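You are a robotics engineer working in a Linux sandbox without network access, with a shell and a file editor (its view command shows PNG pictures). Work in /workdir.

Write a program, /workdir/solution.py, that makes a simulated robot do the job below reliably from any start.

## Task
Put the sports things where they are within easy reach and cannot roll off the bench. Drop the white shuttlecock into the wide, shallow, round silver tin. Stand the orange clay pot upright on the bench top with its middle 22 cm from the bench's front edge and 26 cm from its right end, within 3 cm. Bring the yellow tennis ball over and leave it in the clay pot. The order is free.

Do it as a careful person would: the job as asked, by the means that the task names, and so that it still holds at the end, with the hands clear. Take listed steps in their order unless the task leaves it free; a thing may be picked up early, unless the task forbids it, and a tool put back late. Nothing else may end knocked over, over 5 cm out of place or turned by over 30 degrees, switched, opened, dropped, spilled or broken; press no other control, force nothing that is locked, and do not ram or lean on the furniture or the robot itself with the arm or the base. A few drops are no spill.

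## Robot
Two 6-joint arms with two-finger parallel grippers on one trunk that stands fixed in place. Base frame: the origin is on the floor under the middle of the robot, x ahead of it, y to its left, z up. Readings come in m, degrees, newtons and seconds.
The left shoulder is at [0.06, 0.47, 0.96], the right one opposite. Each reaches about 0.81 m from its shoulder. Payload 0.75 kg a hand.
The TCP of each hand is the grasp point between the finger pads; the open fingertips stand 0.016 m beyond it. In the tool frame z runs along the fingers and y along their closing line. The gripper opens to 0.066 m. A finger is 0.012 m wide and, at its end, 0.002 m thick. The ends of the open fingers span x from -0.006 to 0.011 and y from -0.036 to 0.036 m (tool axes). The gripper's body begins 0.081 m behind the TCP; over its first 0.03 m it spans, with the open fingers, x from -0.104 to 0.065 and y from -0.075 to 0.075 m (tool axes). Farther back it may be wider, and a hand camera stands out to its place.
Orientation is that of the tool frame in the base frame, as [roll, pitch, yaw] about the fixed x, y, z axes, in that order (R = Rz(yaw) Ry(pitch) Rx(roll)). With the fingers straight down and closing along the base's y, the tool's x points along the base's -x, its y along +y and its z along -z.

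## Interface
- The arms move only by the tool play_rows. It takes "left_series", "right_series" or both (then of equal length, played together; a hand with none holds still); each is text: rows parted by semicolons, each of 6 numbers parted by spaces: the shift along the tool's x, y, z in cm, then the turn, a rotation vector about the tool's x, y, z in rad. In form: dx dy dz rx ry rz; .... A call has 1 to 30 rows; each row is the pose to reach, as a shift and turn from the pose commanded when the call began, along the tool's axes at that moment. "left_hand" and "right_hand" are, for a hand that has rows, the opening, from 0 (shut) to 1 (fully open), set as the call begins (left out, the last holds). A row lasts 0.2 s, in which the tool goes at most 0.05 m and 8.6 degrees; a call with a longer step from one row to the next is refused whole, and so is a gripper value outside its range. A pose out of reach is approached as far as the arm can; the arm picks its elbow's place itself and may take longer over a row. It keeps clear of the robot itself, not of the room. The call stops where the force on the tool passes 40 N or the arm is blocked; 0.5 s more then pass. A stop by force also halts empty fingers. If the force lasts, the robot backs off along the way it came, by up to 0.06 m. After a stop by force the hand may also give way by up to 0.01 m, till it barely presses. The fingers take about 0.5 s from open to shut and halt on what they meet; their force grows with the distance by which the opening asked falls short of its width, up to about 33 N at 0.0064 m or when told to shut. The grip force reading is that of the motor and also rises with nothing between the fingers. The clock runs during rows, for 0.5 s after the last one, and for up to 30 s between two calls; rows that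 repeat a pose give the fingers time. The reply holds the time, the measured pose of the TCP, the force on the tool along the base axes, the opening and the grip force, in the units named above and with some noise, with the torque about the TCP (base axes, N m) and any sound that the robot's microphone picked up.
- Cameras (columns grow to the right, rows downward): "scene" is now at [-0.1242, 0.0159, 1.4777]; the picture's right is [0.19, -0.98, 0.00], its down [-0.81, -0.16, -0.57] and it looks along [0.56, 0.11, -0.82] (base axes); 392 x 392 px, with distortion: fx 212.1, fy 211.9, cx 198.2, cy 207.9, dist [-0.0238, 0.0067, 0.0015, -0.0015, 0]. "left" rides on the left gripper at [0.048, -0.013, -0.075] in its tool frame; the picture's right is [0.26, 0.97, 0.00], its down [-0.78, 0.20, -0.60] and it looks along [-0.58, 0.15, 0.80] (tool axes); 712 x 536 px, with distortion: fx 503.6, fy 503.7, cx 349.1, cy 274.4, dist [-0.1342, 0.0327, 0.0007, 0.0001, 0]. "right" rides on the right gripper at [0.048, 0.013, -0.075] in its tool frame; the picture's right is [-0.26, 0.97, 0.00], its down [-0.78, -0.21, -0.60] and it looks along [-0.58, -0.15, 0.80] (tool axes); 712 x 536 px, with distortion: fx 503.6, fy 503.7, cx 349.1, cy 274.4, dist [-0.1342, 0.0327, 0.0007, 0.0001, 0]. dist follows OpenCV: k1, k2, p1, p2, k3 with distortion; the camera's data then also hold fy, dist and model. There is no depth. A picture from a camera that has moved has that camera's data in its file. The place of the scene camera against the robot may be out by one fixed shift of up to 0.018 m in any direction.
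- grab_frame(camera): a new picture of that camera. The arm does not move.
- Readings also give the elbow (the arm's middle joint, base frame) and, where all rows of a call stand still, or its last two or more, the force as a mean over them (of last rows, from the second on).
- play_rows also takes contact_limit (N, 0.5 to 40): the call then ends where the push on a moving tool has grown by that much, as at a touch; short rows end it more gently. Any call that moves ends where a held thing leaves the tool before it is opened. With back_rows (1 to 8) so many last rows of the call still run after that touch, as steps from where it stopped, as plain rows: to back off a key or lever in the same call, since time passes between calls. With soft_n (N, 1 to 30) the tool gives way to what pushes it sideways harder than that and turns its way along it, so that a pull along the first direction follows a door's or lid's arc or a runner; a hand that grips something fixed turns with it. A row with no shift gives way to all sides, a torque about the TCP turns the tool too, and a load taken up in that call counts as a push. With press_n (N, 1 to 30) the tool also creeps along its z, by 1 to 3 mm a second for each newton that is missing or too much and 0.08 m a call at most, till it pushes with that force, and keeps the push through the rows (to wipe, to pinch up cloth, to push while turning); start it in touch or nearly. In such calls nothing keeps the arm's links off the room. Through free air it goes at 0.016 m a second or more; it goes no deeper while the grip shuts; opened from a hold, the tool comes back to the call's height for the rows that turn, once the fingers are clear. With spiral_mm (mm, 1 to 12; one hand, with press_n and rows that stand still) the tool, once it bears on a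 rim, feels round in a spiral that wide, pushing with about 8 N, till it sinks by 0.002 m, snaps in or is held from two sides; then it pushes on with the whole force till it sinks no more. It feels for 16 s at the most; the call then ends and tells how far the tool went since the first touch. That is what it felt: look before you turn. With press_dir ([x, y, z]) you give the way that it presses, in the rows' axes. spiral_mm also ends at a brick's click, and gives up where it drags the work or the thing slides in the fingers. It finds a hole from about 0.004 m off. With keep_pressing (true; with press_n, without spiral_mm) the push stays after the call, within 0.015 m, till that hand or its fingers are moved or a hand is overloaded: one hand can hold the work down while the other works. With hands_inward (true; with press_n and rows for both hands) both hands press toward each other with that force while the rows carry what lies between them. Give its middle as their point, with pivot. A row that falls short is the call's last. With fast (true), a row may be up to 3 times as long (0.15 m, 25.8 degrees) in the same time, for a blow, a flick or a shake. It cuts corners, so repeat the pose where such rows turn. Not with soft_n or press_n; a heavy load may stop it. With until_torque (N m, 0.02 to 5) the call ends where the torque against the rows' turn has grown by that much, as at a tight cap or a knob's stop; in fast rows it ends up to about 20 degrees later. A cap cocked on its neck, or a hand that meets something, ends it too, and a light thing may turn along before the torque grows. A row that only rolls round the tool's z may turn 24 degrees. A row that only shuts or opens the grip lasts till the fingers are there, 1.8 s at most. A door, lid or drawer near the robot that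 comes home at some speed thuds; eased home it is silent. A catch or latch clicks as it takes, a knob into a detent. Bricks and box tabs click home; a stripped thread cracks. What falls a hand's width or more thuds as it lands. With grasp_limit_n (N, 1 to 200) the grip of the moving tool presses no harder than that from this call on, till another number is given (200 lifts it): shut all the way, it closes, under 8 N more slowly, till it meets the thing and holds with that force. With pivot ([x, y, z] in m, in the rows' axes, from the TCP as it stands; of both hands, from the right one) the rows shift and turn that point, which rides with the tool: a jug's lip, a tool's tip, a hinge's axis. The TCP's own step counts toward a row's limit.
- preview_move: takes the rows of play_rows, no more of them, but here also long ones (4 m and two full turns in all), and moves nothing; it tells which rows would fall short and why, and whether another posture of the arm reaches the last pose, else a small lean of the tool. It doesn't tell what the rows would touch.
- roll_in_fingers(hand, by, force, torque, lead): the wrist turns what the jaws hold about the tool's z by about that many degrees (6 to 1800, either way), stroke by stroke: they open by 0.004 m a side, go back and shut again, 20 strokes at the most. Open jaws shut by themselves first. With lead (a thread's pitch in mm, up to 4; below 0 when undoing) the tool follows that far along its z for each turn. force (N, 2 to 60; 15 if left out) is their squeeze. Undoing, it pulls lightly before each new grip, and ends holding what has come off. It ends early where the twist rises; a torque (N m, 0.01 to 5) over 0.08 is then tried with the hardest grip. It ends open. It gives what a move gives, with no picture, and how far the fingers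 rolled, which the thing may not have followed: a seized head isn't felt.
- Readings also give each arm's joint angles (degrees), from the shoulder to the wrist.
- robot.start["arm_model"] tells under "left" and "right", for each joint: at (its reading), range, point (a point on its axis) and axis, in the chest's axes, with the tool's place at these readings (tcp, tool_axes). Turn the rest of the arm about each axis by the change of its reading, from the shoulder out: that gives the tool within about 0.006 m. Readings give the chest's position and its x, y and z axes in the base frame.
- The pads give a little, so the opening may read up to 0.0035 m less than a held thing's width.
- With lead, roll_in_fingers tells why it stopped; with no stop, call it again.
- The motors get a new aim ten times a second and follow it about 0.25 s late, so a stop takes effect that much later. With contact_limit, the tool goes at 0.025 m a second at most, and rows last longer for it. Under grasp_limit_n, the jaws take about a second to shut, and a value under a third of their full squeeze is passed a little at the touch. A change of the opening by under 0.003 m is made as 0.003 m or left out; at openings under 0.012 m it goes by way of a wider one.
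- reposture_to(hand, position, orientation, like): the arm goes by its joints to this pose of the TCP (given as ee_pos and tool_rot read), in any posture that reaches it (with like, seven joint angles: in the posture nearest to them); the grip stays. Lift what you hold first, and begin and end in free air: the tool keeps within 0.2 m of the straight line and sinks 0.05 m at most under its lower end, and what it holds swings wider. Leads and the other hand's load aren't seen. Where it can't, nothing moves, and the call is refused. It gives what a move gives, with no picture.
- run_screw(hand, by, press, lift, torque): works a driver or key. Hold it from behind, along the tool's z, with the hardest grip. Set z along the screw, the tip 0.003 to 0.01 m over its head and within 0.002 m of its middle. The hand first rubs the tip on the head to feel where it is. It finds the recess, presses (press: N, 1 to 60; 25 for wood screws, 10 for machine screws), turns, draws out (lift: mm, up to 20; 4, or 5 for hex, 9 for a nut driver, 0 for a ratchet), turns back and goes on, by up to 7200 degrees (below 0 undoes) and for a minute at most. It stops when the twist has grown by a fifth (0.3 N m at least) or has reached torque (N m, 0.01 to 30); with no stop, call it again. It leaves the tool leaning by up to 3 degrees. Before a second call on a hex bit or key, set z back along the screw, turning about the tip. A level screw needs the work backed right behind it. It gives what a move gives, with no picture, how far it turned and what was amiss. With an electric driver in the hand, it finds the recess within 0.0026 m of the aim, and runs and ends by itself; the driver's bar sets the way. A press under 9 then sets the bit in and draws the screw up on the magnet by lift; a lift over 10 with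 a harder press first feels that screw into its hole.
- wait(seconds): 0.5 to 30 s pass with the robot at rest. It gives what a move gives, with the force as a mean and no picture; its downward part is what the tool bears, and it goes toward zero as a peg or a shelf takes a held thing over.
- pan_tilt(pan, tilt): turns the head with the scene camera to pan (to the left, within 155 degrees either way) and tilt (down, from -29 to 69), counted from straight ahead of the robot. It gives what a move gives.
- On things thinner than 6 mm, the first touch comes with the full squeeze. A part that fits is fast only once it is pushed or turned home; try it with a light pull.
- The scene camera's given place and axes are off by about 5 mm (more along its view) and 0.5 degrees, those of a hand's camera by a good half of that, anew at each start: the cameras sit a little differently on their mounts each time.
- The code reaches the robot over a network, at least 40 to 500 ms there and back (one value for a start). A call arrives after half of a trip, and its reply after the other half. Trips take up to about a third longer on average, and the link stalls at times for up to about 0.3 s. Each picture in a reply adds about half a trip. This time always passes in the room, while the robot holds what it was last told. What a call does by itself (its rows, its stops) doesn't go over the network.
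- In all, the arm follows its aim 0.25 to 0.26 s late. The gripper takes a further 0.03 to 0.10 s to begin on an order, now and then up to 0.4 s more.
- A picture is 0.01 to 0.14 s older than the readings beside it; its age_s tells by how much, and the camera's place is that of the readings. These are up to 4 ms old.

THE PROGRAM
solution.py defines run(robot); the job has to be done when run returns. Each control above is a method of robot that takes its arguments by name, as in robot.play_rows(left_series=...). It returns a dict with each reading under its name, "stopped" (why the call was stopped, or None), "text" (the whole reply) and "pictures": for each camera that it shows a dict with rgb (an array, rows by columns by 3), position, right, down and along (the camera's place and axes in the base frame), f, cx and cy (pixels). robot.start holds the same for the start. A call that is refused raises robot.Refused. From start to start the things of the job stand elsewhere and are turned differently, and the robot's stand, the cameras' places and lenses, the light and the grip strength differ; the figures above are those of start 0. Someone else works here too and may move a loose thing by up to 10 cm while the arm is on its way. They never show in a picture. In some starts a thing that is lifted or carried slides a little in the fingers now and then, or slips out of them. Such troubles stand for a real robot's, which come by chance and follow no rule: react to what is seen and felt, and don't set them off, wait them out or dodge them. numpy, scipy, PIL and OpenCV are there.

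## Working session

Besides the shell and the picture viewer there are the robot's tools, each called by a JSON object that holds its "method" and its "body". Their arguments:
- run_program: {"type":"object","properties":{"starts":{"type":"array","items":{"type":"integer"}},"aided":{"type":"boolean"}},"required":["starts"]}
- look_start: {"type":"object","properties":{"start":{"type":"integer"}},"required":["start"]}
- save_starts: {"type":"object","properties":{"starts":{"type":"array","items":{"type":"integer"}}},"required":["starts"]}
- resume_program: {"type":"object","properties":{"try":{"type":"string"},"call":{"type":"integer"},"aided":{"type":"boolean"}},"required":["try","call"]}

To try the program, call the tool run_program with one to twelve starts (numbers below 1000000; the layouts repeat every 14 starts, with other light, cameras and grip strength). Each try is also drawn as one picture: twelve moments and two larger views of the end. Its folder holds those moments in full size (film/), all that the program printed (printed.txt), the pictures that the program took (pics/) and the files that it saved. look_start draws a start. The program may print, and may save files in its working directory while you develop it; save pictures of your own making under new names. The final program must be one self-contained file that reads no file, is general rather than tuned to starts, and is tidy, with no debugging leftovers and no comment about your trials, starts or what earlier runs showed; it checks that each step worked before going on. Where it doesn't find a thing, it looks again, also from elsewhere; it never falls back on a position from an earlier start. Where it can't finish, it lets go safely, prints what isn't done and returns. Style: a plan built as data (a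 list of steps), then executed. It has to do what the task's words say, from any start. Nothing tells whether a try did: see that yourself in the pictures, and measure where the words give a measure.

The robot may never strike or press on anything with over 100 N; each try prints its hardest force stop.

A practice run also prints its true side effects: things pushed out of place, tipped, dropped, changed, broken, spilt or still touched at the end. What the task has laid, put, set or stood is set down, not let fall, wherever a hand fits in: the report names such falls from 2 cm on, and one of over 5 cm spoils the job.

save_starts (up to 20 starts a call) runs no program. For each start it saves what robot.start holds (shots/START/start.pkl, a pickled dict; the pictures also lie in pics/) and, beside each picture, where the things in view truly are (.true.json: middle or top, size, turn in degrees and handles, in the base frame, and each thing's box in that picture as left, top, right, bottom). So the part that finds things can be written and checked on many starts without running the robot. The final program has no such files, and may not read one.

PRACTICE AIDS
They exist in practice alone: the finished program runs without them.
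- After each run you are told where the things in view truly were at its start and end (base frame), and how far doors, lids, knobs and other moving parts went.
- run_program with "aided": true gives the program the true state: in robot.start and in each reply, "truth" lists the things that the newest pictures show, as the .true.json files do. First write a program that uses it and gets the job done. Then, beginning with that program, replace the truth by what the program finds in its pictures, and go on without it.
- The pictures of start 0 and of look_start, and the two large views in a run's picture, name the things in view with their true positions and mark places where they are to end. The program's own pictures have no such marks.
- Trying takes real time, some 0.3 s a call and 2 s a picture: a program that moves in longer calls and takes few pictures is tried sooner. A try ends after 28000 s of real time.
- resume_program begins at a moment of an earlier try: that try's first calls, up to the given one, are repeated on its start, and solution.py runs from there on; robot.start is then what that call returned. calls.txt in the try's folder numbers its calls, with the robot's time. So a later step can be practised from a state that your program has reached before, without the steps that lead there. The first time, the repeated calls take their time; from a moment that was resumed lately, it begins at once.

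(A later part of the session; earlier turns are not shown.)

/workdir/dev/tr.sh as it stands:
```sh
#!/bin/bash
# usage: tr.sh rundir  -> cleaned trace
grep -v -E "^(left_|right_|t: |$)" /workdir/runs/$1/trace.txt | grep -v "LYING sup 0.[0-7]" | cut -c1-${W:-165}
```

```bash
cd /workdir && dev/tr.sh 011_start1004 | awk '/attempt clay/{c++} c>=1' | grep -v -E "jug|tin's|inside|tennis|search shuttle|let_go|survey" | head -75
```

```text
> attempt clay pot onto its mark
> pick_up
> approach
  #33 t75 r n11 d [-214.1  109.8  104.4] p [ 432.3 -290.4 1050.7] F [-0.2, 0.0, 6.7] w 0.0659 0.1 s391 
  PIC 7 right
    search clay pot [ 615.6 -194.5] 0.71
    fit clay pot   sup 0.93 view 1.00 at [ 617.4 -200.7  908.4] chg [-10.2  -2.2   0.9] lean [2.3 1.6] err [-0.6 -9.7  1.4]
    fit clay pot   sup 0.94 view 1.00 at [ 617.3 -200.9  908. ] chg [ 1.7 -6.4  0.5] lean [2.4 1.6] err [-0.7 -9.9  1. ]
    choice right tilt 35 yaw 26 -1
  #34 t80 r n15 d [-114.9  -48.8  138.9] p [ 609.4 -259.2  997.1] F [-18.2, -6.2, -3.6] w 0.0659 0.0 s517 
  #35 t81 r n2 d [-4.8 -0.3 -5.3] p [ 610.8 -259.6 1000.8] F [-15.7, -4.8, -3.9] w 0.0659 0.2 s519 
  PIC 8 right
    fit clay pot   sup 0.96 view 0.20 at [ 621.9 -194.9  908.4] chg [4.5 6.1 0.4] lean [-1.5  1.2] err [ 3.9 -3.9  1.4]
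  #36 t84 r n8 d [-7.8  4.2 30.6] p [ 631.6 -248.1  983.8] F [-18.2, -7.9, -1.4] w 0.0659 0.0 s533 
  #37 t85 r n3 d [2.1 2.7 3.2] p [ 631.7 -244.5  982.2] F [-7.9, -3.8, 2.0] w 0.0659 0.1 s533 
  PIC 9 right
    fit clay pot   sup 1.00 view 0.17 at [ 615.4 -197.2  911.6] chg [-6.4 -2.3  3.2] lean [ 1.1 -0.6] err [-2.6 -6.2  4.6]
PRINT Setback: the clay pot is not where the hand came to take it
  #38 t87 r n6 d [0. 0. 0.] p [ 631.4 -244.1  981.5] F [-2.5, -2.6, 2.0] w 0.0659 0.0 s533 
  #39 t90 r n10 d [-12.1  -0.1 -38.1] p [ 620.5 -247.8  991.5] F [1.4, 0.2, -8.2] w 0.0659 0.1 s534 
  #40 t92 r n8 d [-14.6  -1.4 -24. ] p [ 620.9 -248.5 1022.1] F [14.5, 6.3, -0.8] w 0.0659 0.0 s537 
  #41 t94 r n6 d [  0.1  -0.6 -59.3] p [ 591.4 -263.6 1074.6] F [20.2, 7.9, 3.4] w 0.0659 0.1 s530 
  #42 t96 r n6 d [0. 0. 0.] p [ 591.1 -263.8 1074.7] F [17.3, 6.9, 2.7] w 0.0659 0.0 s530 
  #43 t100 r n16 d [ 273.5   36.7 -292.9] p [ 216.9 -403.8 1156.2] F [9.3, 3.1, 8.8] w 0.0659 0.0 s429 
  PIC 10 scene
    search clay pot [ 633.4 -202.6] 0.68
    fit clay pot   sup 1.00 view 1.00 at [ 625.9 -199.9  907.5] chg [-7.5  2.7  0. ] lean [0. 0.] err [ 7.9 -8.9  0.5]
    mark [412.2 -46.6] bias [ 1.9  1.4 -0. ]
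> attempt clay pot onto its mark
> pick_up
> approach
  #44 t105 r n11 d [-214.7  110.8  118. ] p [ 429.7 -292.  1050.8] F [-1.8, 0.5, 5.6] w 0.0659 0.1 s389 
  PIC 11 right
    search clay pot [ 631.8 -194.5] 0.64
    fit clay pot   sup 0.96 view 1.00 at [ 620.5 -199.3  911. ] chg [-7.2 -0.8  3.5] lean [ 1.1 -0.2] err [ 2.5 -8.3  4. ]
    fit clay pot   sup 0.95 view 1.00 at [ 620.1 -199.7  910.3] chg [-11.7  -5.3   2.8] lean [ 1.3 -0.4] err [ 2.1 -8.7  3.3]
    choice right tilt 35 yaw 26 -1
  #45 t109 r n15 d [-122.1  -48.3  140.3] p [ 612.9 -257.3 1000.5] F [-19.0, -6.1, -4.9] w 0.0659 0.0 s521 
  #46 t110 r n2 d [-4.3 -0.4 -5.1] p [ 614.2 -258.  1007.3] F [-18.0, -5.8, -5.4] w 0.0659 0.1 s525 
  PIC 12 right
    fit clay pot   sup 0.96 view 0.18 at [ 620.2 -195.7  910.9] chg [-0.3  3.6 -0.1] lean [-0.7  0.5] err [ 2.2 -4.7  3.9]
  #47 t113 r n8 d [-0.8  4.  30.8] p [ 628.4 -248.1  982.7] F [-17.4, -7.4, -2.3] w 0.0659 0.0 s531 
  PIC 13 right
    fit clay pot   sup 0.92 view 0.18 at [ 617.2 -197.   911.5] chg [-3.  -1.3  0.6] lean [ 0.1 -0.5] err [-0.8 -6.   4.5]
PRINT Setback: the clay pot is not where the hand came to take it
  #48 t116 r n6 d [0. 0. 0.] p [ 629.  -247.4  982.5] F [-10.6, -4.3, -0.4] w 0.0659 0.0 s532 
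  #49 t118 r n10 d [-11.9   0.1 -38.2] p [ 620.9 -252.3  994.9] F [6.0, 0.9, -6.4] w 0.0659 0.2 s535 
  #50 t120 r n7 d [-11.7   0.9 -23.1] p [ 617.6 -252.6 1020.6] F [2.5, 1.0, -8.2] w 0.0659 0.0 s535 
  #51 t122 r n6 d [ -2.1  -0.6 -60.6] p [ 588.8 -265.1 1078. ] F [20.8, 8.4, 4.5] w 0.0659 0.1 s531 
  #52 t124 r n6 d [0. 0. 0.] p [ 588.5 -265.4 1078.1] F [18.4, 8.3, 2.6] w 0.0659 0.0 s531 
  #53 t128 r n16 d [ 275.7   38.2 -285.7] p [ 216.2 -403.3 1153.9] F [9.1, 1.3, 8.6] w 0.0659 0.1 s426 
  PIC 14 scene
    search clay pot [ 633.4 -202.6] 0.68
    fit clay pot   sup 0.99 view 1.00 at [ 625.3 -200.   907.5] chg [-8.1  2.6  0. ] lean [0. 0.] err [ 7.3 -9.   0.5]
    mark [412.2 -46.6] bias [ 1.9  1.4 -0. ]
> attempt clay pot onto its mark
> pick_up
> approach
  #54 t133 r n11 d [-214.1  110.7  116.7] p [ 428.7 -291.1 1049.6] F [-3.6, -0.3, 3.3] w 0.0659 0.0 s388 
  PIC 15 right
    search clay pot [ 631.2 -194.6] 0.64
    fit clay pot   sup 0.96 view 1.00 at [ 622.1 -198.8  908.6] chg [-5.1 -0.2  1.1] lean [ 0.7 -0.6] err [ 4.1 -7.8  1.6]
    fit clay pot   sup 0.95 view 1.00 at [ 622.3 -198.7  908.4] chg [-8.9 -4.2  0.9] lean [ 0.7 -0.6] err [ 4.3 -7.7  1.4]
    choice right tilt 35 yaw 26 -1
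  #55 t137 r n16 d [-123.4  -49.8  142.3] p [ 615.3 -256.6 1000.9] F [-17.3, -4.8, -3.8] w 0.0659 0.0 s523 
  PIC 16 right
    fit clay pot   sup 0.92 view 0.19 at [ 624.6 -194.   907.4] chg [ 2.5  4.8 -1.3] lean [-1.3  0.3] err [ 6.6 -3.   0.4]
  #56 t140 r n8 d [-5.   3.  30.2] p [ 633.4 -246.7  977.4] F [-17.8, -6.5, -1.3] w 0.0659 0.0 s535 
  PIC 17 right
    fit clay pot   sup 0.96 view 0.18 at [ 616.7 -197.2  910.7] chg [-7.9 -3.2  3.3] lean [ 1.5 -0.8] err [-1.3 -6.2  3.7]
PRINT Setback: the clay pot is not where the hand came to take it
  #57 t142 r n6 d [0. 0. 0.] p [ 633.8 -246.4  977.8] F [-16.4, -6.2, -0.9] w 0.0659 0.1 s535 
  #58 t145 r n10 d [-11.9   0.1 -38.2] p [ 624.9 -249.5  989.8] F [3.4, 1.7, -7.9] w 0.0659 0.1 s538 
  #59 t147 r n7 d [-11.9  -0.9 -23.5] p [ 623.2 -251.1 1016.3] F [4.2, 0.5, -7.2] w 0.0659 0.1 s540 
  #60 t149 r n6 d [ -1.   -0.4 -60.8] p [ 593.5 -265.3 1073.4] F [21.2, 8.6, 4.0] w 0.0659 0.1 s533 
```

```bash
cd /workdir && wc -l src/*.py && cat src/a_model.py && cat src/b_vision.py
```

```text
  140 src/a_model.py
  249 src/b_vision.py
  267 src/c_hand.py
  381 src/d_job.py
   65 src/z_debug.py
 1102 total
"""Puts the shuttlecock into the tin, stands the clay pot on its mark and leaves the ball in it.

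The head camera finds the bench's edges and the things on it. A hand camera then guides each grip
and each setting down. After every step the bench is looked over again, and whatever does not hold
is done anew. Lengths are in metres and angles in degrees.
"""
from dataclasses import dataclass
from itertools import product
from operator import itemgetter

import cv2
import numpy as np
from scipy.ndimage import gaussian_filter1d, map_coordinates
from scipy.optimize import least_squares
from scipy.spatial.transform import Rotation

UP = np.array([0.0, 0.0, 1.0])
BENCH_HEIGHT = 0.86
BENCH_DEPTH = 0.56
BENCH_SEARCHED = 1.0  # how far from the bench's right end things are looked for
PADS = np.array([0.0033, 0.0, 0.0])  # the middle of the finger pads, in the tool's axes


class Setback(Exception):
    """An attempt has failed; the hands are made safe and the bench is looked over again."""


def norm(vector):
    return np.linalg.norm(vector, axis=-1)


def unit(vector):
    return vector / np.maximum(norm(vector), 1e-9)[..., None]


def ramp(value, zero, one):
    return np.clip((value - zero) / (one - zero), 0, 1)


def turn(degrees):
    """The rotation matrix of a rotation vector."""
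    return Rotation.from_rotvec(degrees, degrees=True).as_matrix()


def on_bench(xy, height=0.0):
    return np.array([xy[0], xy[1], BENCH_HEIGHT + height])


# ---------------------------------------------------------------------------------- the things

class Thing:
    """A round thing, given by its colour and its (height, radius) pairs from foot to top.

    A search has to reach its least score to count. A vessel has a floor; what is carried has a squeeze and
    the range of widths that the fingers read when they hold it.
    """

    CELL = 0.001

    def __init__(self, name, colour, least, profile, floor=None, squeeze=None, held_widths=None):
        self.name, self.colour, self.least, self.profile = name, colour, least, np.array(profile)
        self.floor, self.squeeze, self.held_widths = floor, squeeze, held_widths
        self.height, self.radius = self.profile.max(axis=0)
        corners = np.vstack([self.profile, self.profile[::-1] * [1, -1]])
        grid = np.dstack(np.mgrid[-0.1:0.25:self.CELL, 0:0.15:self.CELL])
        distance = np.full(grid.shape[:2], np.inf)
        for a, side in zip(corners, np.roll(corners, -1, axis=0) - corners):
            share = np.clip((grid - a) @ side / max(side @ side, 1e-12), 0, 1)
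            distance = np.minimum(distance, norm(grid - a - share[..., None] * side))
        inside = grid[..., 1] < np.interp(grid[..., 0], *self.profile.T, left=-1, right=-1)
        self.distance = np.where(inside, -distance, distance)


@dataclass
class Body:
    """A thing at a place: the middle of its foot, and its axis."""

    thing: Thing
    foot: np.ndarray
    axis: np.ndarray

    def at(self, height):
        return self.foot + height * self.axis

    @property
    def middle(self):
        return self.at(self.thing.height / 2)

    @property
    def upright(self):
        return self.axis[2] > 0.8

    @property
    def bottom(self):
        return self.rings()[..., 2].min()

    def moved(self, shift, rotation=np.eye(3), pivot=0.0):
        return Body(self.thing, rotation @ (self.foot - pivot) + pivot + shift, rotation @ self.axis)

    def rings(self):
        across = unit(np.cross(self.axis, np.eye(3)[np.argmin(abs(self.axis))]))
        angles = np.linspace(0, 2 * np.pi, 48, endpoint=False)[:, None]
        circle = np.cos(angles) * across + np.sin(angles) * np.cross(self.axis, across)
        return np.array([self.at(height) + radius * circle for height, radius in self.thing.profile])

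    def distance(self, points):
        """How far the points lie outside the body (below zero: inside)."""
        along = (points - self.foot) @ self.axis
        out = norm(points - self.foot - along[..., None] * self.axis)
        cells = [(along + 0.1) / Thing.CELL, out / Thing.CELL]
        return map_coordinates(self.thing.distance, cells, order=1, mode="nearest")

    def miss(self, eye, rays):
        """By how much each ray passes the body by; zero on its outline."""
        depths = (rays @ (self.middle - eye))[:, None] + np.arange(-0.075, 0.075, 0.0015)
        return self.distance(eye + rays[:, None] * depths[..., None]).min(axis=1)


BALL = Thing("tennis ball", "yellow", 0.48,
             [(0.033 * (1 - np.cos(a)), 0.033 * np.sin(a)) for a in np.linspace(0, np.pi, 25)],
             squeeze=25, held_widths=(0.048, 0.0648))
SHUTTLECOCK = Thing("shuttlecock", "white", 0.39, [(0, 0.0325), (0.06, 0.013), (0.075, 0.013), (0.084, 0.008)],
                    squeeze=15, held_widths=(0.014, 0.045))
POT = Thing("clay pot", "clay", 0.3, [(0, 0.035), (0.079, 0.046), (0.0795, 0.052), (0.095, 0.052)],
            floor=0.007, squeeze=200, held_widths=(0.0012, 0.02))
TIN = Thing("tin", "steel", 0.5, [(0, 0.066), (0.06, 0.069)], floor=0.005)
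TIN_MOUTH = Thing("tin's mouth", "steel", 0.5, [(0.058, 0.069), (0.06, 0.069)])
JUG = Thing("jug", "clear", 0.35, [(0, 0.04), (0.13, 0.046)])


def standing(thing, xy):
    return Body(thing, on_bench(xy), UP)


def lying(thing, xy, heading):
    """The thing on its side with its middle over xy and its top end toward the heading."""
    slope = min(np.arctan2(radius - thing.profile[0, 1], height) * -1 for height, radius in thing.profile[1:])
    body = Body(thing, np.zeros(3), turn([0, 0, heading]) @ [np.cos(slope), 0, -np.sin(slope)])
    return body.moved(on_bench(xy) - [*body.middle[:2], body.bottom])


# -------------------------------------------------------------------------------------- seeing

class View:
    """One picture, undistorted, with its colours reckoned against those of the bench's wood."""

    def __init__(self, picture, wood=None):
        rgb = picture["rgb"].astype(np.float32)
        self.eye = np.array(picture["position"], float)
        self.axes = np.array([picture["right"], picture["down"], picture["along"]], float)
        self.centre = np.array([picture["cx"], picture["cy"]], float)
        self.focal = 0.93 * picture["f"]
        lens, pinhole = np.eye(3), np.eye(3)
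        lens[0, 0], lens[1, 1] = picture["f"], picture.get("fy", picture["f"])
        pinhole[0, 0] = pinhole[1, 1] = self.focal
        lens[:2, 2] = pinhole[:2, 2] = self.centre
        maps = cv2.initUndistortRectifyMap(lens, np.array(picture.get("dist", [0] * 5), float), None,
                                           pinhole, rgb.shape[1::-1], cv2.CV_32FC1)
        self.seen = cv2.remap(np.ones(rgb.shape[:2], np.float32), *maps, cv2.INTER_LINEAR)
        image = cv2.remap(rgb, *maps, cv2.INTER_LINEAR, borderMode=cv2.BORDER_REPLICATE)
        r, g, b = np.moveaxis(np.log(cv2.GaussianBlur(image, (0, 0), self.focal / 500) + 4), 2, 0)
        tones = np.dstack([r - g, g - b, g])
        woody = (abs(r - 2 * g + b + 0.13) < 0.15) & (abs(r - b - 0.87) < 0.3) & (g > 4)
        if woody.mean() > 0.08:
            wood = np.median(tones[woody], axis=0)
        self.wood = np.array([0.37, 0.5, 4.9], np.float32) if wood is None else wood
        red, amber, light = np.moveaxis(tones - self.wood, 2, 0)
        pale, hue = -red - amber, red - amber
        grey = ramp(pale, 0.25, 0.5) * ramp(pale, 1.5, 1.2) * ramp(hue, -0.2, -0.05)
        self.light = light
        self.colours = {
            "wood": ramp(abs(hue), 0.24, 0.14) * ramp(abs(pale), 0.45, 0.25) * ramp(light, -1.2, -0.9),
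            "yellow": ramp(hue, -0.05, -0.25) * ramp(red, -0.1, -0.22),
            "clay": ramp(hue, 0.12, 0.26) * ramp(hue, 0.72, 0.6) * ramp(pale, 0.2, 0.0),
            "white": grey * ramp(light, 0.15, 0.4) * ramp(light - pale, -0.4, -0.25),  # steel's glints are paler
            "steel": grey * ramp(pale, 0.35, 0.6) * (1 - 0.5 * ramp(light, 0.1, 0.3)),
            "clear": grey * ramp(light, -0.35, -0.1) * ramp(light, 0.55, 0.35),
        }
        # Each of these drops at the outline of a thing of that colour.
        self.contrasts = {"yellow": -red + 0.3 * np.clip(-hue, 0, 0.5), "clay": np.minimum(red - 0.3 * amber, 0.27),
                          "white": np.minimum(pale, 0.55), "steel": np.minimum(pale, 0.7), "clear": pale}

    def project(self, points):
        local = (points - self.eye) @ self.axes.T
        return self.centre + self.focal * local[..., :2] / np.maximum(local[..., 2:], 0.01)

    def rays(self, pixels):
        return unit(np.c_[(pixels - self.centre) / self.focal, np.ones(len(pixels))] @ self.axes)

    @staticmethod
    def sample(image, pixels):
        return map_coordinates(image, [pixels[..., 1], pixels[..., 0]], order=1)

    def hide(self, points, margin=8):
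        """Leaves out the part of the picture that a convex solid covers."""
        hull = cv2.convexHull(self.project(points.reshape(-1, 3)).astype(np.int32))
        cv2.fillConvexPoly(self.seen, hull, 0)
        cv2.polylines(self.seen, [hull], True, 0, 2 * margin)

    def outline(self, body):
        """Pixels along the body's outline, with their outward normals."""
        rings = self.project(body.rings())
        low = rings.min(axis=(0, 1))
        scale = 300 / (rings.max(axis=(0, 1)) - low).max()
        canvas = np.zeros((310, 310), np.uint8)
        for pair in zip(rings, rings[1:]):
            cv2.fillConvexPoly(canvas, cv2.convexHull(((np.vstack(pair) - low) * scale + 5.5).astype(np.int32)), 1)
        contour = max(cv2.findContours(canvas, cv2.RETR_EXTERNAL, cv2.CHAIN_APPROX_NONE)[0], key=len)[:, 0]
        tangents = unit(np.roll(contour, -6, axis=0) - np.roll(contour, 6, axis=0))[::6]
        return (contour[::6] - 5) / scale + low, tangents[:, ::-1] * [-1, 1]

    def edges(self, body, reach):
        """The rays through the edges within reach of the body's outline, and the share of it in view."""
        pixels, normals = self.outline(body)
        half = max(reach * self.focal / norm(body.middle - self.eye), 2.0)
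        offsets = np.arange(-half - 3, half + 3.1, 0.5)
        lines = pixels[:, None] + offsets[:, None] * normals[:, None]
        clear = self.sample(self.seen, lines) > 0.99
        drops = -2 * gaussian_filter1d(self.sample(self.contrasts[body.thing.colour], lines), 2.0, order=1)
        drops *= cv2.erode(clear.astype(np.uint8), np.ones((1, 11))) * (abs(offsets) <= half)
        best = np.argmax(drops * (1 - 0.5 * (offsets / half) ** 2), axis=1)
        rows = np.arange(len(lines))
        in_view = clear[:, len(offsets) // 2]
        found = in_view & (drops[rows, best] > 0.018)
        return self.rays(lines[rows, best][found]), in_view.mean(), in_view.sum()

    def covered(self, colour, points):
        """The share of the points at which the picture shows this colour."""
        return self.sample(self.colours[colour], self.project(points)).mean()


def search(view, thing, centre, size, allowed=None):
    """Where the picture best shows the thing standing, in a square about centre, and how well (0 to 1)."""
    cell = 0.004
    grid = np.dstack(np.mgrid[-size:size:cell, -size:size:cell]) + centre[:2]
    spread = norm(np.dstack(np.mgrid[-24:25, -24:25]) * cell)
    low, high = thing.profile[[0, -1], 0]
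    heights = low + (high - low) * np.array([0.15, 0.5, 0.85] if thing is BALL else [0.0, 0.5, 0.95])
    score = np.zeros(grid.shape[:2])
    for height in heights:
        radius = np.interp(height, *thing.profile.T)
        pixels = view.project(np.dstack([grid, np.full(grid.shape[:2], BENCH_HEIGHT + height)]))
        seen = view.sample(view.seen, pixels)
        colour = view.sample(view.colours[thing.colour], pixels) * seen
        for weight, patch in ((1.0, spread < radius), (-0.7, abs(spread - radius - 0.012) < 0.007)):
            kernel = patch / patch.sum()
            shown = np.maximum(cv2.filter2D(seen, -1, kernel), 0.6)
            score += weight * cv2.filter2D(colour, -1, kernel) / shown / len(heights)
    if allowed is not None:
        score[~allowed(grid)] = 0
    best = np.unravel_index(np.argmax(score), score.shape)
    return standing(thing, grid[best]), score[best]


@dataclass
class Match:
    """A body fitted to a picture, the lean that it seems to have, and how much of its outline was found."""

    body: Body
    lean: np.ndarray
    support: float
    in_view: float

    @property
    def good(self):
        return self.support > 0.55 and self.in_view > 0.18


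def fit(view, body, pivot, rise, lean, reach=0.012, slide=0.05):
    """Fits the body's outline to the picture's edges.

    It may slide and rise by about so much, and lean about the pivot; one on its side may also turn.
    """
    freedom = np.array([slide, slide, rise, lean, lean, 0 if body.upright else 40])

    def posed(state):
        change = state * freedom
        placed = body.moved(change[:3], turn([0, 0, change[5]]), body.middle)
        return placed, np.array([*change[3:5], 0])

    def shown(state):
        placed, leaning = posed(state)
        return placed.moved(0, turn(leaning), pivot)

    state = np.zeros(6)
    noise = max(0.0004, 0.7 * norm(body.middle - view.eye) / view.focal)
    for span in (reach, reach, reach / 2, reach / 4):
        rays, in_view, count = view.edges(shown(state), span)
        if len(rays) < 12:
            return Match(body, np.zeros(3), 0.0, in_view)

        def errors(trial):
            misses = shown(trial).miss(view.eye, rays) / max(noise, span / 5)
            return np.r_[np.sign(misses) * np.sqrt(np.log1p(misses ** 2)) * 0.6, trial]

        def slopes(trial):
            here = errors(trial)
            return np.transpose([(errors(trial + 0.004 * way) - here) / 0.004 for way in np.eye(6)])

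        state = least_squares(errors, state, slopes, max_nfev=8, ftol=1e-3).x
    close = abs(shown(state).miss(view.eye, rays)) < max(0.0013, 1.5 * noise)
    return Match(*posed(state), close.sum() / max(count, 1), in_view)


def fit_at_rest(view, guess, pivot, rise, lean, reach=0.012):
    """Fits a thing that rests on the bench near the guess; one that can topple is tried on its side too."""
    match = fit(view, guess, pivot, rise, lean, reach)
    if match.support < 0.8 and guess.thing in (SHUTTLECOCK, POT):
        others = [lying(guess.thing, guess.middle, heading) for heading in range(0, 360, 45)]
        others += [] if guess.upright else [standing(guess.thing, guess.middle)]
        best = max((fit(view, other, pivot, rise, lean, 0.02) for other in others), key=lambda m: m.support)
        if best.good and best.support > match.support + 0.1:
            return best
    return match


@dataclass
class Bench:
    """The front right corner of the bench top, and the ways to its back and to its left."""

    corner: np.ndarray
    axes: np.ndarray

    def point(self, from_front, from_right):
        return self.corner + np.array([from_front, from_right]) @ self.axes

    def holds(self, xy, margin=0.0):
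        back, left = np.moveaxis((xy - self.corner) @ self.axes.T, -1, 0)
        return (back > margin) & (back < BENCH_DEPTH - margin) & (left > margin) & (left < BENCH_SEARCHED)


def straight_line(along, across):
    """Slope and offset of the line across(along) that most points lie on, or None if there are too few."""
    picks = np.linspace(0, len(along) - 1, 12).astype(int)
    if len(along) < 40:
        return None
    lines = [np.polyfit(along[[i, j]], across[[i, j]], 1) for i in picks for j in picks if i < j]
    near = max((abs(np.polyval(line, along) - across) < 0.004 for line in lines), key=np.sum)
    return np.polyfit(along[near], across[near], 1) if near.sum() >= 40 else None


def find_bench(view):
    """Finds the front edge and the right end of the bench top, or returns None."""
    xs, ys = np.arange(0.0, 0.8, 0.002), np.arange(-0.8, 0.8, 0.002)
    points = np.dstack(np.broadcast_arrays(xs[:, None], ys, BENCH_HEIGHT))
    wood = (view.sample(view.colours["wood"] * view.seen, view.project(points)) > 0.5).astype(np.uint8)
    count, labels, stats, _ = cv2.connectedComponentsWithStats(cv2.morphologyEx(wood, cv2.MORPH_OPEN, np.ones((11, 11))))
    if count < 2:
        return None
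    top = labels == 1 + np.argmax(stats[1:, cv2.CC_STAT_AREA])
    columns = np.flatnonzero(top.any(axis=0))[:400]
    rows = np.flatnonzero(top.any(axis=1))[:240]
    front = straight_line(ys[columns], xs[top.argmax(axis=0)[columns]])
    end = straight_line(xs[rows], ys[top.argmax(axis=1)[rows]])
    if front is None or end is None or abs(front[0] + end[0]) > 0.1:
        return None
    corner = np.linalg.solve([[1, -front[0]], [-end[0], 1]], [front[1], end[1]])
    bench = Bench(corner, unit(np.array([[1, end[0]], [front[0], 1]])))
    if view.sample(view.seen, view.project(on_bench(bench.point(0.1, -0.04))[None]))[0] < 0.99:
        return None
    # The wood's front face shows as a darker band; the top begins just behind where it gets lighter.
    depths = np.arange(0.0, 0.04, 0.001)
    strip = np.array([[on_bench(bench.point(back, left)) for back in depths] for left in np.arange(0.03, 0.5, 0.005)])
    light = np.median(np.exp(view.sample(view.light, view.project(strip))), axis=0)
    band = depths[8 + np.argmax(gaussian_filter1d(light, 1.5, order=1)[8:30])]
    return Bench(bench.point(band + 0.004, 0), bench.axes)


def fingertip_outline(margin):
    """Points so far outside the outline of the open fingertips as their camera sees it, in the tool's axes."""
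    back = np.linspace(0.001, 0.014, 8)
    half = 0.005 + 0.19 * back + margin
    lines = [(np.linspace(-0.004, 0.004, 16), -margin, 0.0), (half, 0.0018 + 0.5 * back, -back), (-half, 0.0, -back)]
    tip = np.vstack([np.transpose(np.broadcast_arrays(*line)) for line in lines]) + PADS + [0, 0.033, 0.016]
    return np.vstack([tip, tip * [1, -1, 1]])


def camera_offset(view, position, rotation):
    """How far a hand's camera sits from its given place in the tool's axes, by the open fingertips; or None."""
    light, offset = np.exp(view.light), np.zeros(3)
    for step, margin in ((0.00125, 0.001), (0.00025, 0.0004)):
        trials = offset + step * np.mgrid[-7:8, -7:8, -7:8].reshape(3, -1).T
        lines = [position + (fingertip_outline(side * margin) - trials[:, None]) @ rotation.T for side in (1, -1)]
        outside, inside = view.sample(light, view.project(np.array(lines)))
        contrast = (outside - inside) / (outside + inside + 1e-6)
        best = np.argmax(contrast.mean(axis=1))
        offset = trials[best]
    shown = (contrast[best] > 0.1).reshape(2, -1).mean(axis=1)
    return offset if shown.min() > 0.6 else None
```

```bash
cd /workdir && cat src/c_hand.py
```

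```text
# -------------------------------------------------------------------------------------- moving

SHOULDERS = {"left": np.array([0.06, 0.47, 0.96]), "right": np.array([0.06, -0.47, 0.96])}
PARKED = {"left": np.array([0.22, 0.55, 1.15]), "right": np.array([0.22, -0.40, 1.15])}
UPPER_ARM, FOREARM, WRIST_TO_TCP = 0.306, 0.3, 0.2
CAMERA = np.array([0.048, 0.0, -0.075])
FULL_OPENING = 0.066
FREE, CARRYING, CREEPING = 0.035, 0.018, 0.006  # the longest step of a row
FRICTION, TOUCH = 6.0, 7.0  # newtons that a sinking hand reads in free air, and more when it bears on something


@dataclass
class Pose:
    position: np.ndarray
    rotation: np.ndarray

    @property
    def pointing(self):
        return self.rotation[:, 2]

    @property
    def sideways(self):
        return self.rotation[:, 1]

    @property
    def forward(self):
        return np.cross(self.sideways, UP)

    def shifted(self, shift):
        return Pose(self.position + shift, self.rotation)

    def toward(self, other, share):
        twist = Rotation.from_matrix(other.rotation @ self.rotation.T).as_rotvec(degrees=True)
        return Pose(self.position + share * (other.position - self.position), turn(share * twist) @ self.rotation)

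    def points(self, local):
        return self.position + local @ self.rotation.T

    def carry(self, held):
        """A body given in the tool's axes, in those of the base."""
        return held.moved(self.position, self.rotation)

    def take(self, body):
        """A body given in the base's axes, in those of the tool."""
        return body.moved(-self.position).moved(0, self.rotation.T)


def aimed(yaw, tilt):
    """The tool's rotation with a level closing line and the fingers leaning by tilt toward yaw."""
    return turn([0, 0, yaw]) @ turn([0, 180 - tilt, 0])


def finger(side, width, length=0.065):
    """Points on one wedge-shaped finger, in the tool's axes."""
    return PADS + [[across * (0.006 + 0.3 * back), side * (width / 2 + outer * (0.003 + 0.4 * back)), 0.016 - back]
                   for back in np.linspace(0, length, 4) for across in (-1, 1) for outer in (0, 1)]


GRIPPER_BODY = np.array(
    [*product((-0.03, 0.03), np.linspace(-0.08, 0.08, 5), (-0.065, -0.1)),
     *product((0.065,), (-0.03, 0.0, 0.03), (-0.065, -0.11)),
     *product((-0.07, -0.11), (-0.03, 0.03), (-0.081, -0.15)),
     *product((-0.045, 0.045), (-0.045, 0.045), (-0.15, -0.2, -0.24))])


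def hand_points(width):
    return np.vstack([finger(-1, width), finger(1, width), GRIPPER_BODY])


def clearance(points, obstacles):
    """The least distance of the points from the obstacles."""
    return min((body.distance(points.reshape(-1, 3)).min() for body in obstacles), default=np.inf)


def crowding(room):
    """The cost of passing at that distance from something."""
    return np.inf if room < 0.002 else 6 * ramp(room, 0.035, 0.0) ** 2


class Hand:
    """One arm with its gripper and camera."""

    def __init__(self, robot, side, readings):
        self.robot, self.side, self.readings = robot, side, readings
        self.held = None  # the body between the fingers, in the tool's axes
        self.lean = np.zeros(3)  # by how much upright things seem to lean to this hand's camera
        self.offsets = []  # of the camera from its given place, one for each picture that told
        self.reach = 0.592  # of the wrist; the straighter the arm, the more its friction reads as force
        self.level = 0.0  # by how much the bench top seems higher to this hand than it is
        self.wood = None

    @property
    def pose(self):
        rotation = Rotation.from_euler("xyz", self.readings[f"{self.side}_tool_rot"], degrees=True)
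        return Pose(np.array(self.readings[f"{self.side}_ee_pos"], float), rotation.as_matrix())

    @property
    def width(self):
        return self.readings[f"{self.side}_gripper_width"]

    @property
    def push(self):
        """The upward force on the tool, the joints' friction included."""
        return self.readings[f"{self.side}_ft_force"][2]

    def heading(self, point):
        x, y = point[:2] - SHOULDERS[self.side][:2]
        return np.degrees(np.arctan2(y, x))

    def wrist(self, pose):
        """Where the wrist is in that pose, from the shoulder."""
        return pose.position - WRIST_TO_TCP * pose.pointing - SHOULDERS[self.side]

    def strain(self, pose):
        """The cost of a pose: none well within reach, infinite beyond it."""
        wrist = self.wrist(pose)
        span = norm(wrist)
        if not 0.16 < span < self.reach:
            return np.inf
        rise = np.arcsin(wrist[2] / span) - np.arccos((span ** 2 + FOREARM ** 2 - UPPER_ARM ** 2) / (2 * span * FOREARM))
        forearm = np.r_[np.cos(rise) * unit(wrist[:2]), np.sin(rise)]
        if forearm @ pose.pointing < np.cos(np.radians(123)):
            return np.inf
        return 4 * ramp(span, self.reach - 0.055, self.reach) ** 2

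    def play(self, rows, **options):
        series = ";".join(" ".join(f"{value:.4f}" for value in row) for row in rows)
        try:
            reply = self.robot.play_rows(**{f"{self.side}_series": series}, **options)
        except self.robot.Refused as refusal:
            raise Setback(f"a move was refused: {refusal}") from refusal
        self.readings.update(reply)
        emptied = "left the tool" in (reply["stopped"] or "")
        if self.held and (emptied or not self.grips(self.held.thing)):
            thing, self.held = self.held.thing, None
            raise Setback(f"the {thing.name} slipped out of the fingers")
        if reply["stopped"] and not emptied:
            if norm(self.wrist(self.pose)) > self.reach - 0.05:
                self.reach = max(self.reach - 0.015, 0.545)
            raise Setback(f"the {self.side} hand was stopped: {reply['stopped']}")

    def step(self, goal, pace):
        """One straight, eased move from where the hand is read to be."""
        here = self.pose
        shift = here.rotation.T @ (goal.position - here.position)
        twist = Rotation.from_matrix(here.rotation.T @ goal.rotation).as_rotvec()
        count = int(np.ceil(1.3 * max(norm(shift) / pace, norm(twist) / min(0.12, 5 * pace), 0.1)))
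        if count > 29:
            self.step(here.toward(goal, 0.5), pace)
            return self.step(goal, pace)
        times = np.arange(1, count + 1) / count
        shares = np.r_[times - 0.3 * np.sin(2 * np.pi * times) / (2 * np.pi), 1]
        self.play(shares[:, None] * np.r_[100 * shift, twist])

    def move(self, goal, pace, within=0.004, tries=4):
        """Moves to the pose, and makes up for what the soft joints fall short; within may be one for each tool axis."""
        for _ in range(tries):
            self.step(goal, pace)
            if norm((self.pose.position - goal.position) @ goal.rotation / within) < 1:
                return
        if norm(self.pose.position - goal.position) > max(0.02, 2 * np.max(within)):
            raise Setback(f"the {self.side} hand did not get where it was sent")

    def lower(self, goal):
        """Goes down to the pose in short steps, or until the hand bears on something."""
        pushes = []
        for _ in range(8):
            height = self.pose.position[2] - goal.position[2]
            if height < 0.002 or (pushes and pushes[-1] > max(pushes[0], FRICTION) + TOUCH):
                return
            self.step(goal.shifted(max(height - 0.012, 0) * UP), CREEPING)
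            pushes.append(self.push)

    def set_fingers(self, width, squeeze=200):
        self.play(np.zeros((6, 6)), grasp_limit_n=squeeze, **{f"{self.side}_hand": min(width / FULL_OPENING, 1.0)})

    def grips(self, thing):
        return thing.held_widths[0] < self.width < thing.held_widths[1]

    def cost(self, poses, obstacles, width, held=None):
        """How awkward it is to pass through these poses."""
        strain = max(self.strain(pose) for pose in poses)
        if strain == np.inf:
            return strain
        local = hand_points(width)
        if held:
            local = np.vstack([local, held.rings()[:, ::4].reshape(-1, 3)])
        points = np.vstack([pose.points(local) for pose in poses])
        over_bench = min(pose.points(GRIPPER_BODY)[:, 2].min() for pose in poses) - BENCH_HEIGHT
        return strain + crowding(min(clearance(points, obstacles), over_bench))

    def travel(self, goal, obstacles, within=0.005):
        """Goes to the pose by the shortest way that keeps clear: straight, round or over what is there."""
        here = self.pose
        aside = unit(np.cross(goal.position - here.position, UP))
        top = max(here.position[2], goal.position[2])
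        routes = [[]]
        routes += [[here.toward(goal, share).shifted(swing * aside)]
                   for share in (0.2, 0.5, 0.8) for swing in (-0.14, -0.09, -0.045, 0.045, 0.09, 0.14)]
        routes += [[end.shifted((top + lift - end.position[2]) * UP - back * end.forward) for end in (here, goal)]
                   for lift in (0.0, 0.04, 0.08, 0.13) for back in (0.0, 0.05)]

        def price(route):
            corners = [here, *route, goal]
            poses = [a.toward(b, share) for a, b in zip(corners, corners[1:]) for share in np.arange(1, 9) / 8]
            steps = np.diff([corner.position for corner in corners], axis=0)
            length = norm(steps * [1, 1, 3 if self.held else 1]).sum()
            return 10 * length + min(self.cost(poses, obstacles, self.width, self.held), 100 - 50 * route_top(route))

        def route_top(route):
            return max([top, *(corner.position[2] for corner in route)]) - top

        for corner in [*min(routes, key=price), goal]:
            if self.held:
                while (left := norm(corner.position - self.pose.position)) > 0.09:
                    self.step(self.pose.toward(corner, 0.06 / left), CARRYING)
            self.move(corner, CARRYING if self.held else FREE, within if corner is goal else 0.012)

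    def look(self):
        """A picture from the hand's camera, set right by the fingertips and by the lean seen last."""
        view = View(self.robot.grab_frame(camera=self.side)["pictures"][self.side], self.wood)
        self.wood, pose = view.wood, self.pose
        if not self.held and self.width > FULL_OPENING - 0.001:
            offset = camera_offset(view, pose.position, pose.rotation)
            self.offsets += [] if offset is None else [offset]
        if self.offsets:
            view.eye += pose.rotation @ np.median(self.offsets, axis=0)
        for side in (-1, 1):
            view.hide(pose.points(finger(side, self.width, 0.055)), margin=10)
        view.eye = pose.position + turn(-self.lean) @ (view.eye - pose.position)
        view.axes = view.axes @ turn(self.lean)
        return view

    def track(self, view, *guesses, reach=0.008):
        """Fits a resting thing near one of the guesses in this hand's view; returns its body, or None."""
        matches = [fit_at_rest(view, guess, self.pose.position, 0.006, 2.5, reach) for guess in guesses]
        match = max(matches, key=lambda match: match.good * match.support)
        if not match.good:
            return None
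        self.lean += match.lean
        return match.body

    def find(self, view, guess):
        """Like track, for a thing that may have been moved."""
        found, score = search(view, guess.thing, guess.middle, 0.16)
        others = [guess.moved((found.middle - guess.middle) * [1, 1, 0])] if score > 0.3 else []
        return self.track(view, guess, *others, reach=0.016)

    def check_hold(self):
        """Sees how the held thing now sits in the fingers; returns the view with that thing left out."""
        view, pose = self.look(), self.pose
        body = pose.carry(self.held)
        match = fit(view, body, pose.position, 0.006, 8, reach=0.012, slide=0.006)
        if match.good and match.support > 0.8:
            body = match.body.moved(0, turn(match.lean), pose.position)
            self.held = pose.take(body)
        view.hide(body.rings())
        return view

    def hide_in(self, view, bias):
        """Leaves the hand, its forearm and what it holds out of a view from the head."""
        pose = self.pose
        ends = np.array([self.readings[f"{self.side}_elbow"], SHOULDERS[self.side] + self.wrist(pose)])
        parts = [pose.points(hand_points(self.width)), ends[:, None] + 0.05 * np.vstack([np.eye(3), -np.eye(3)])]
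        for points in parts + ([pose.carry(self.held).rings()] if self.held else []):
            view.hide(points - bias, margin=2)
```

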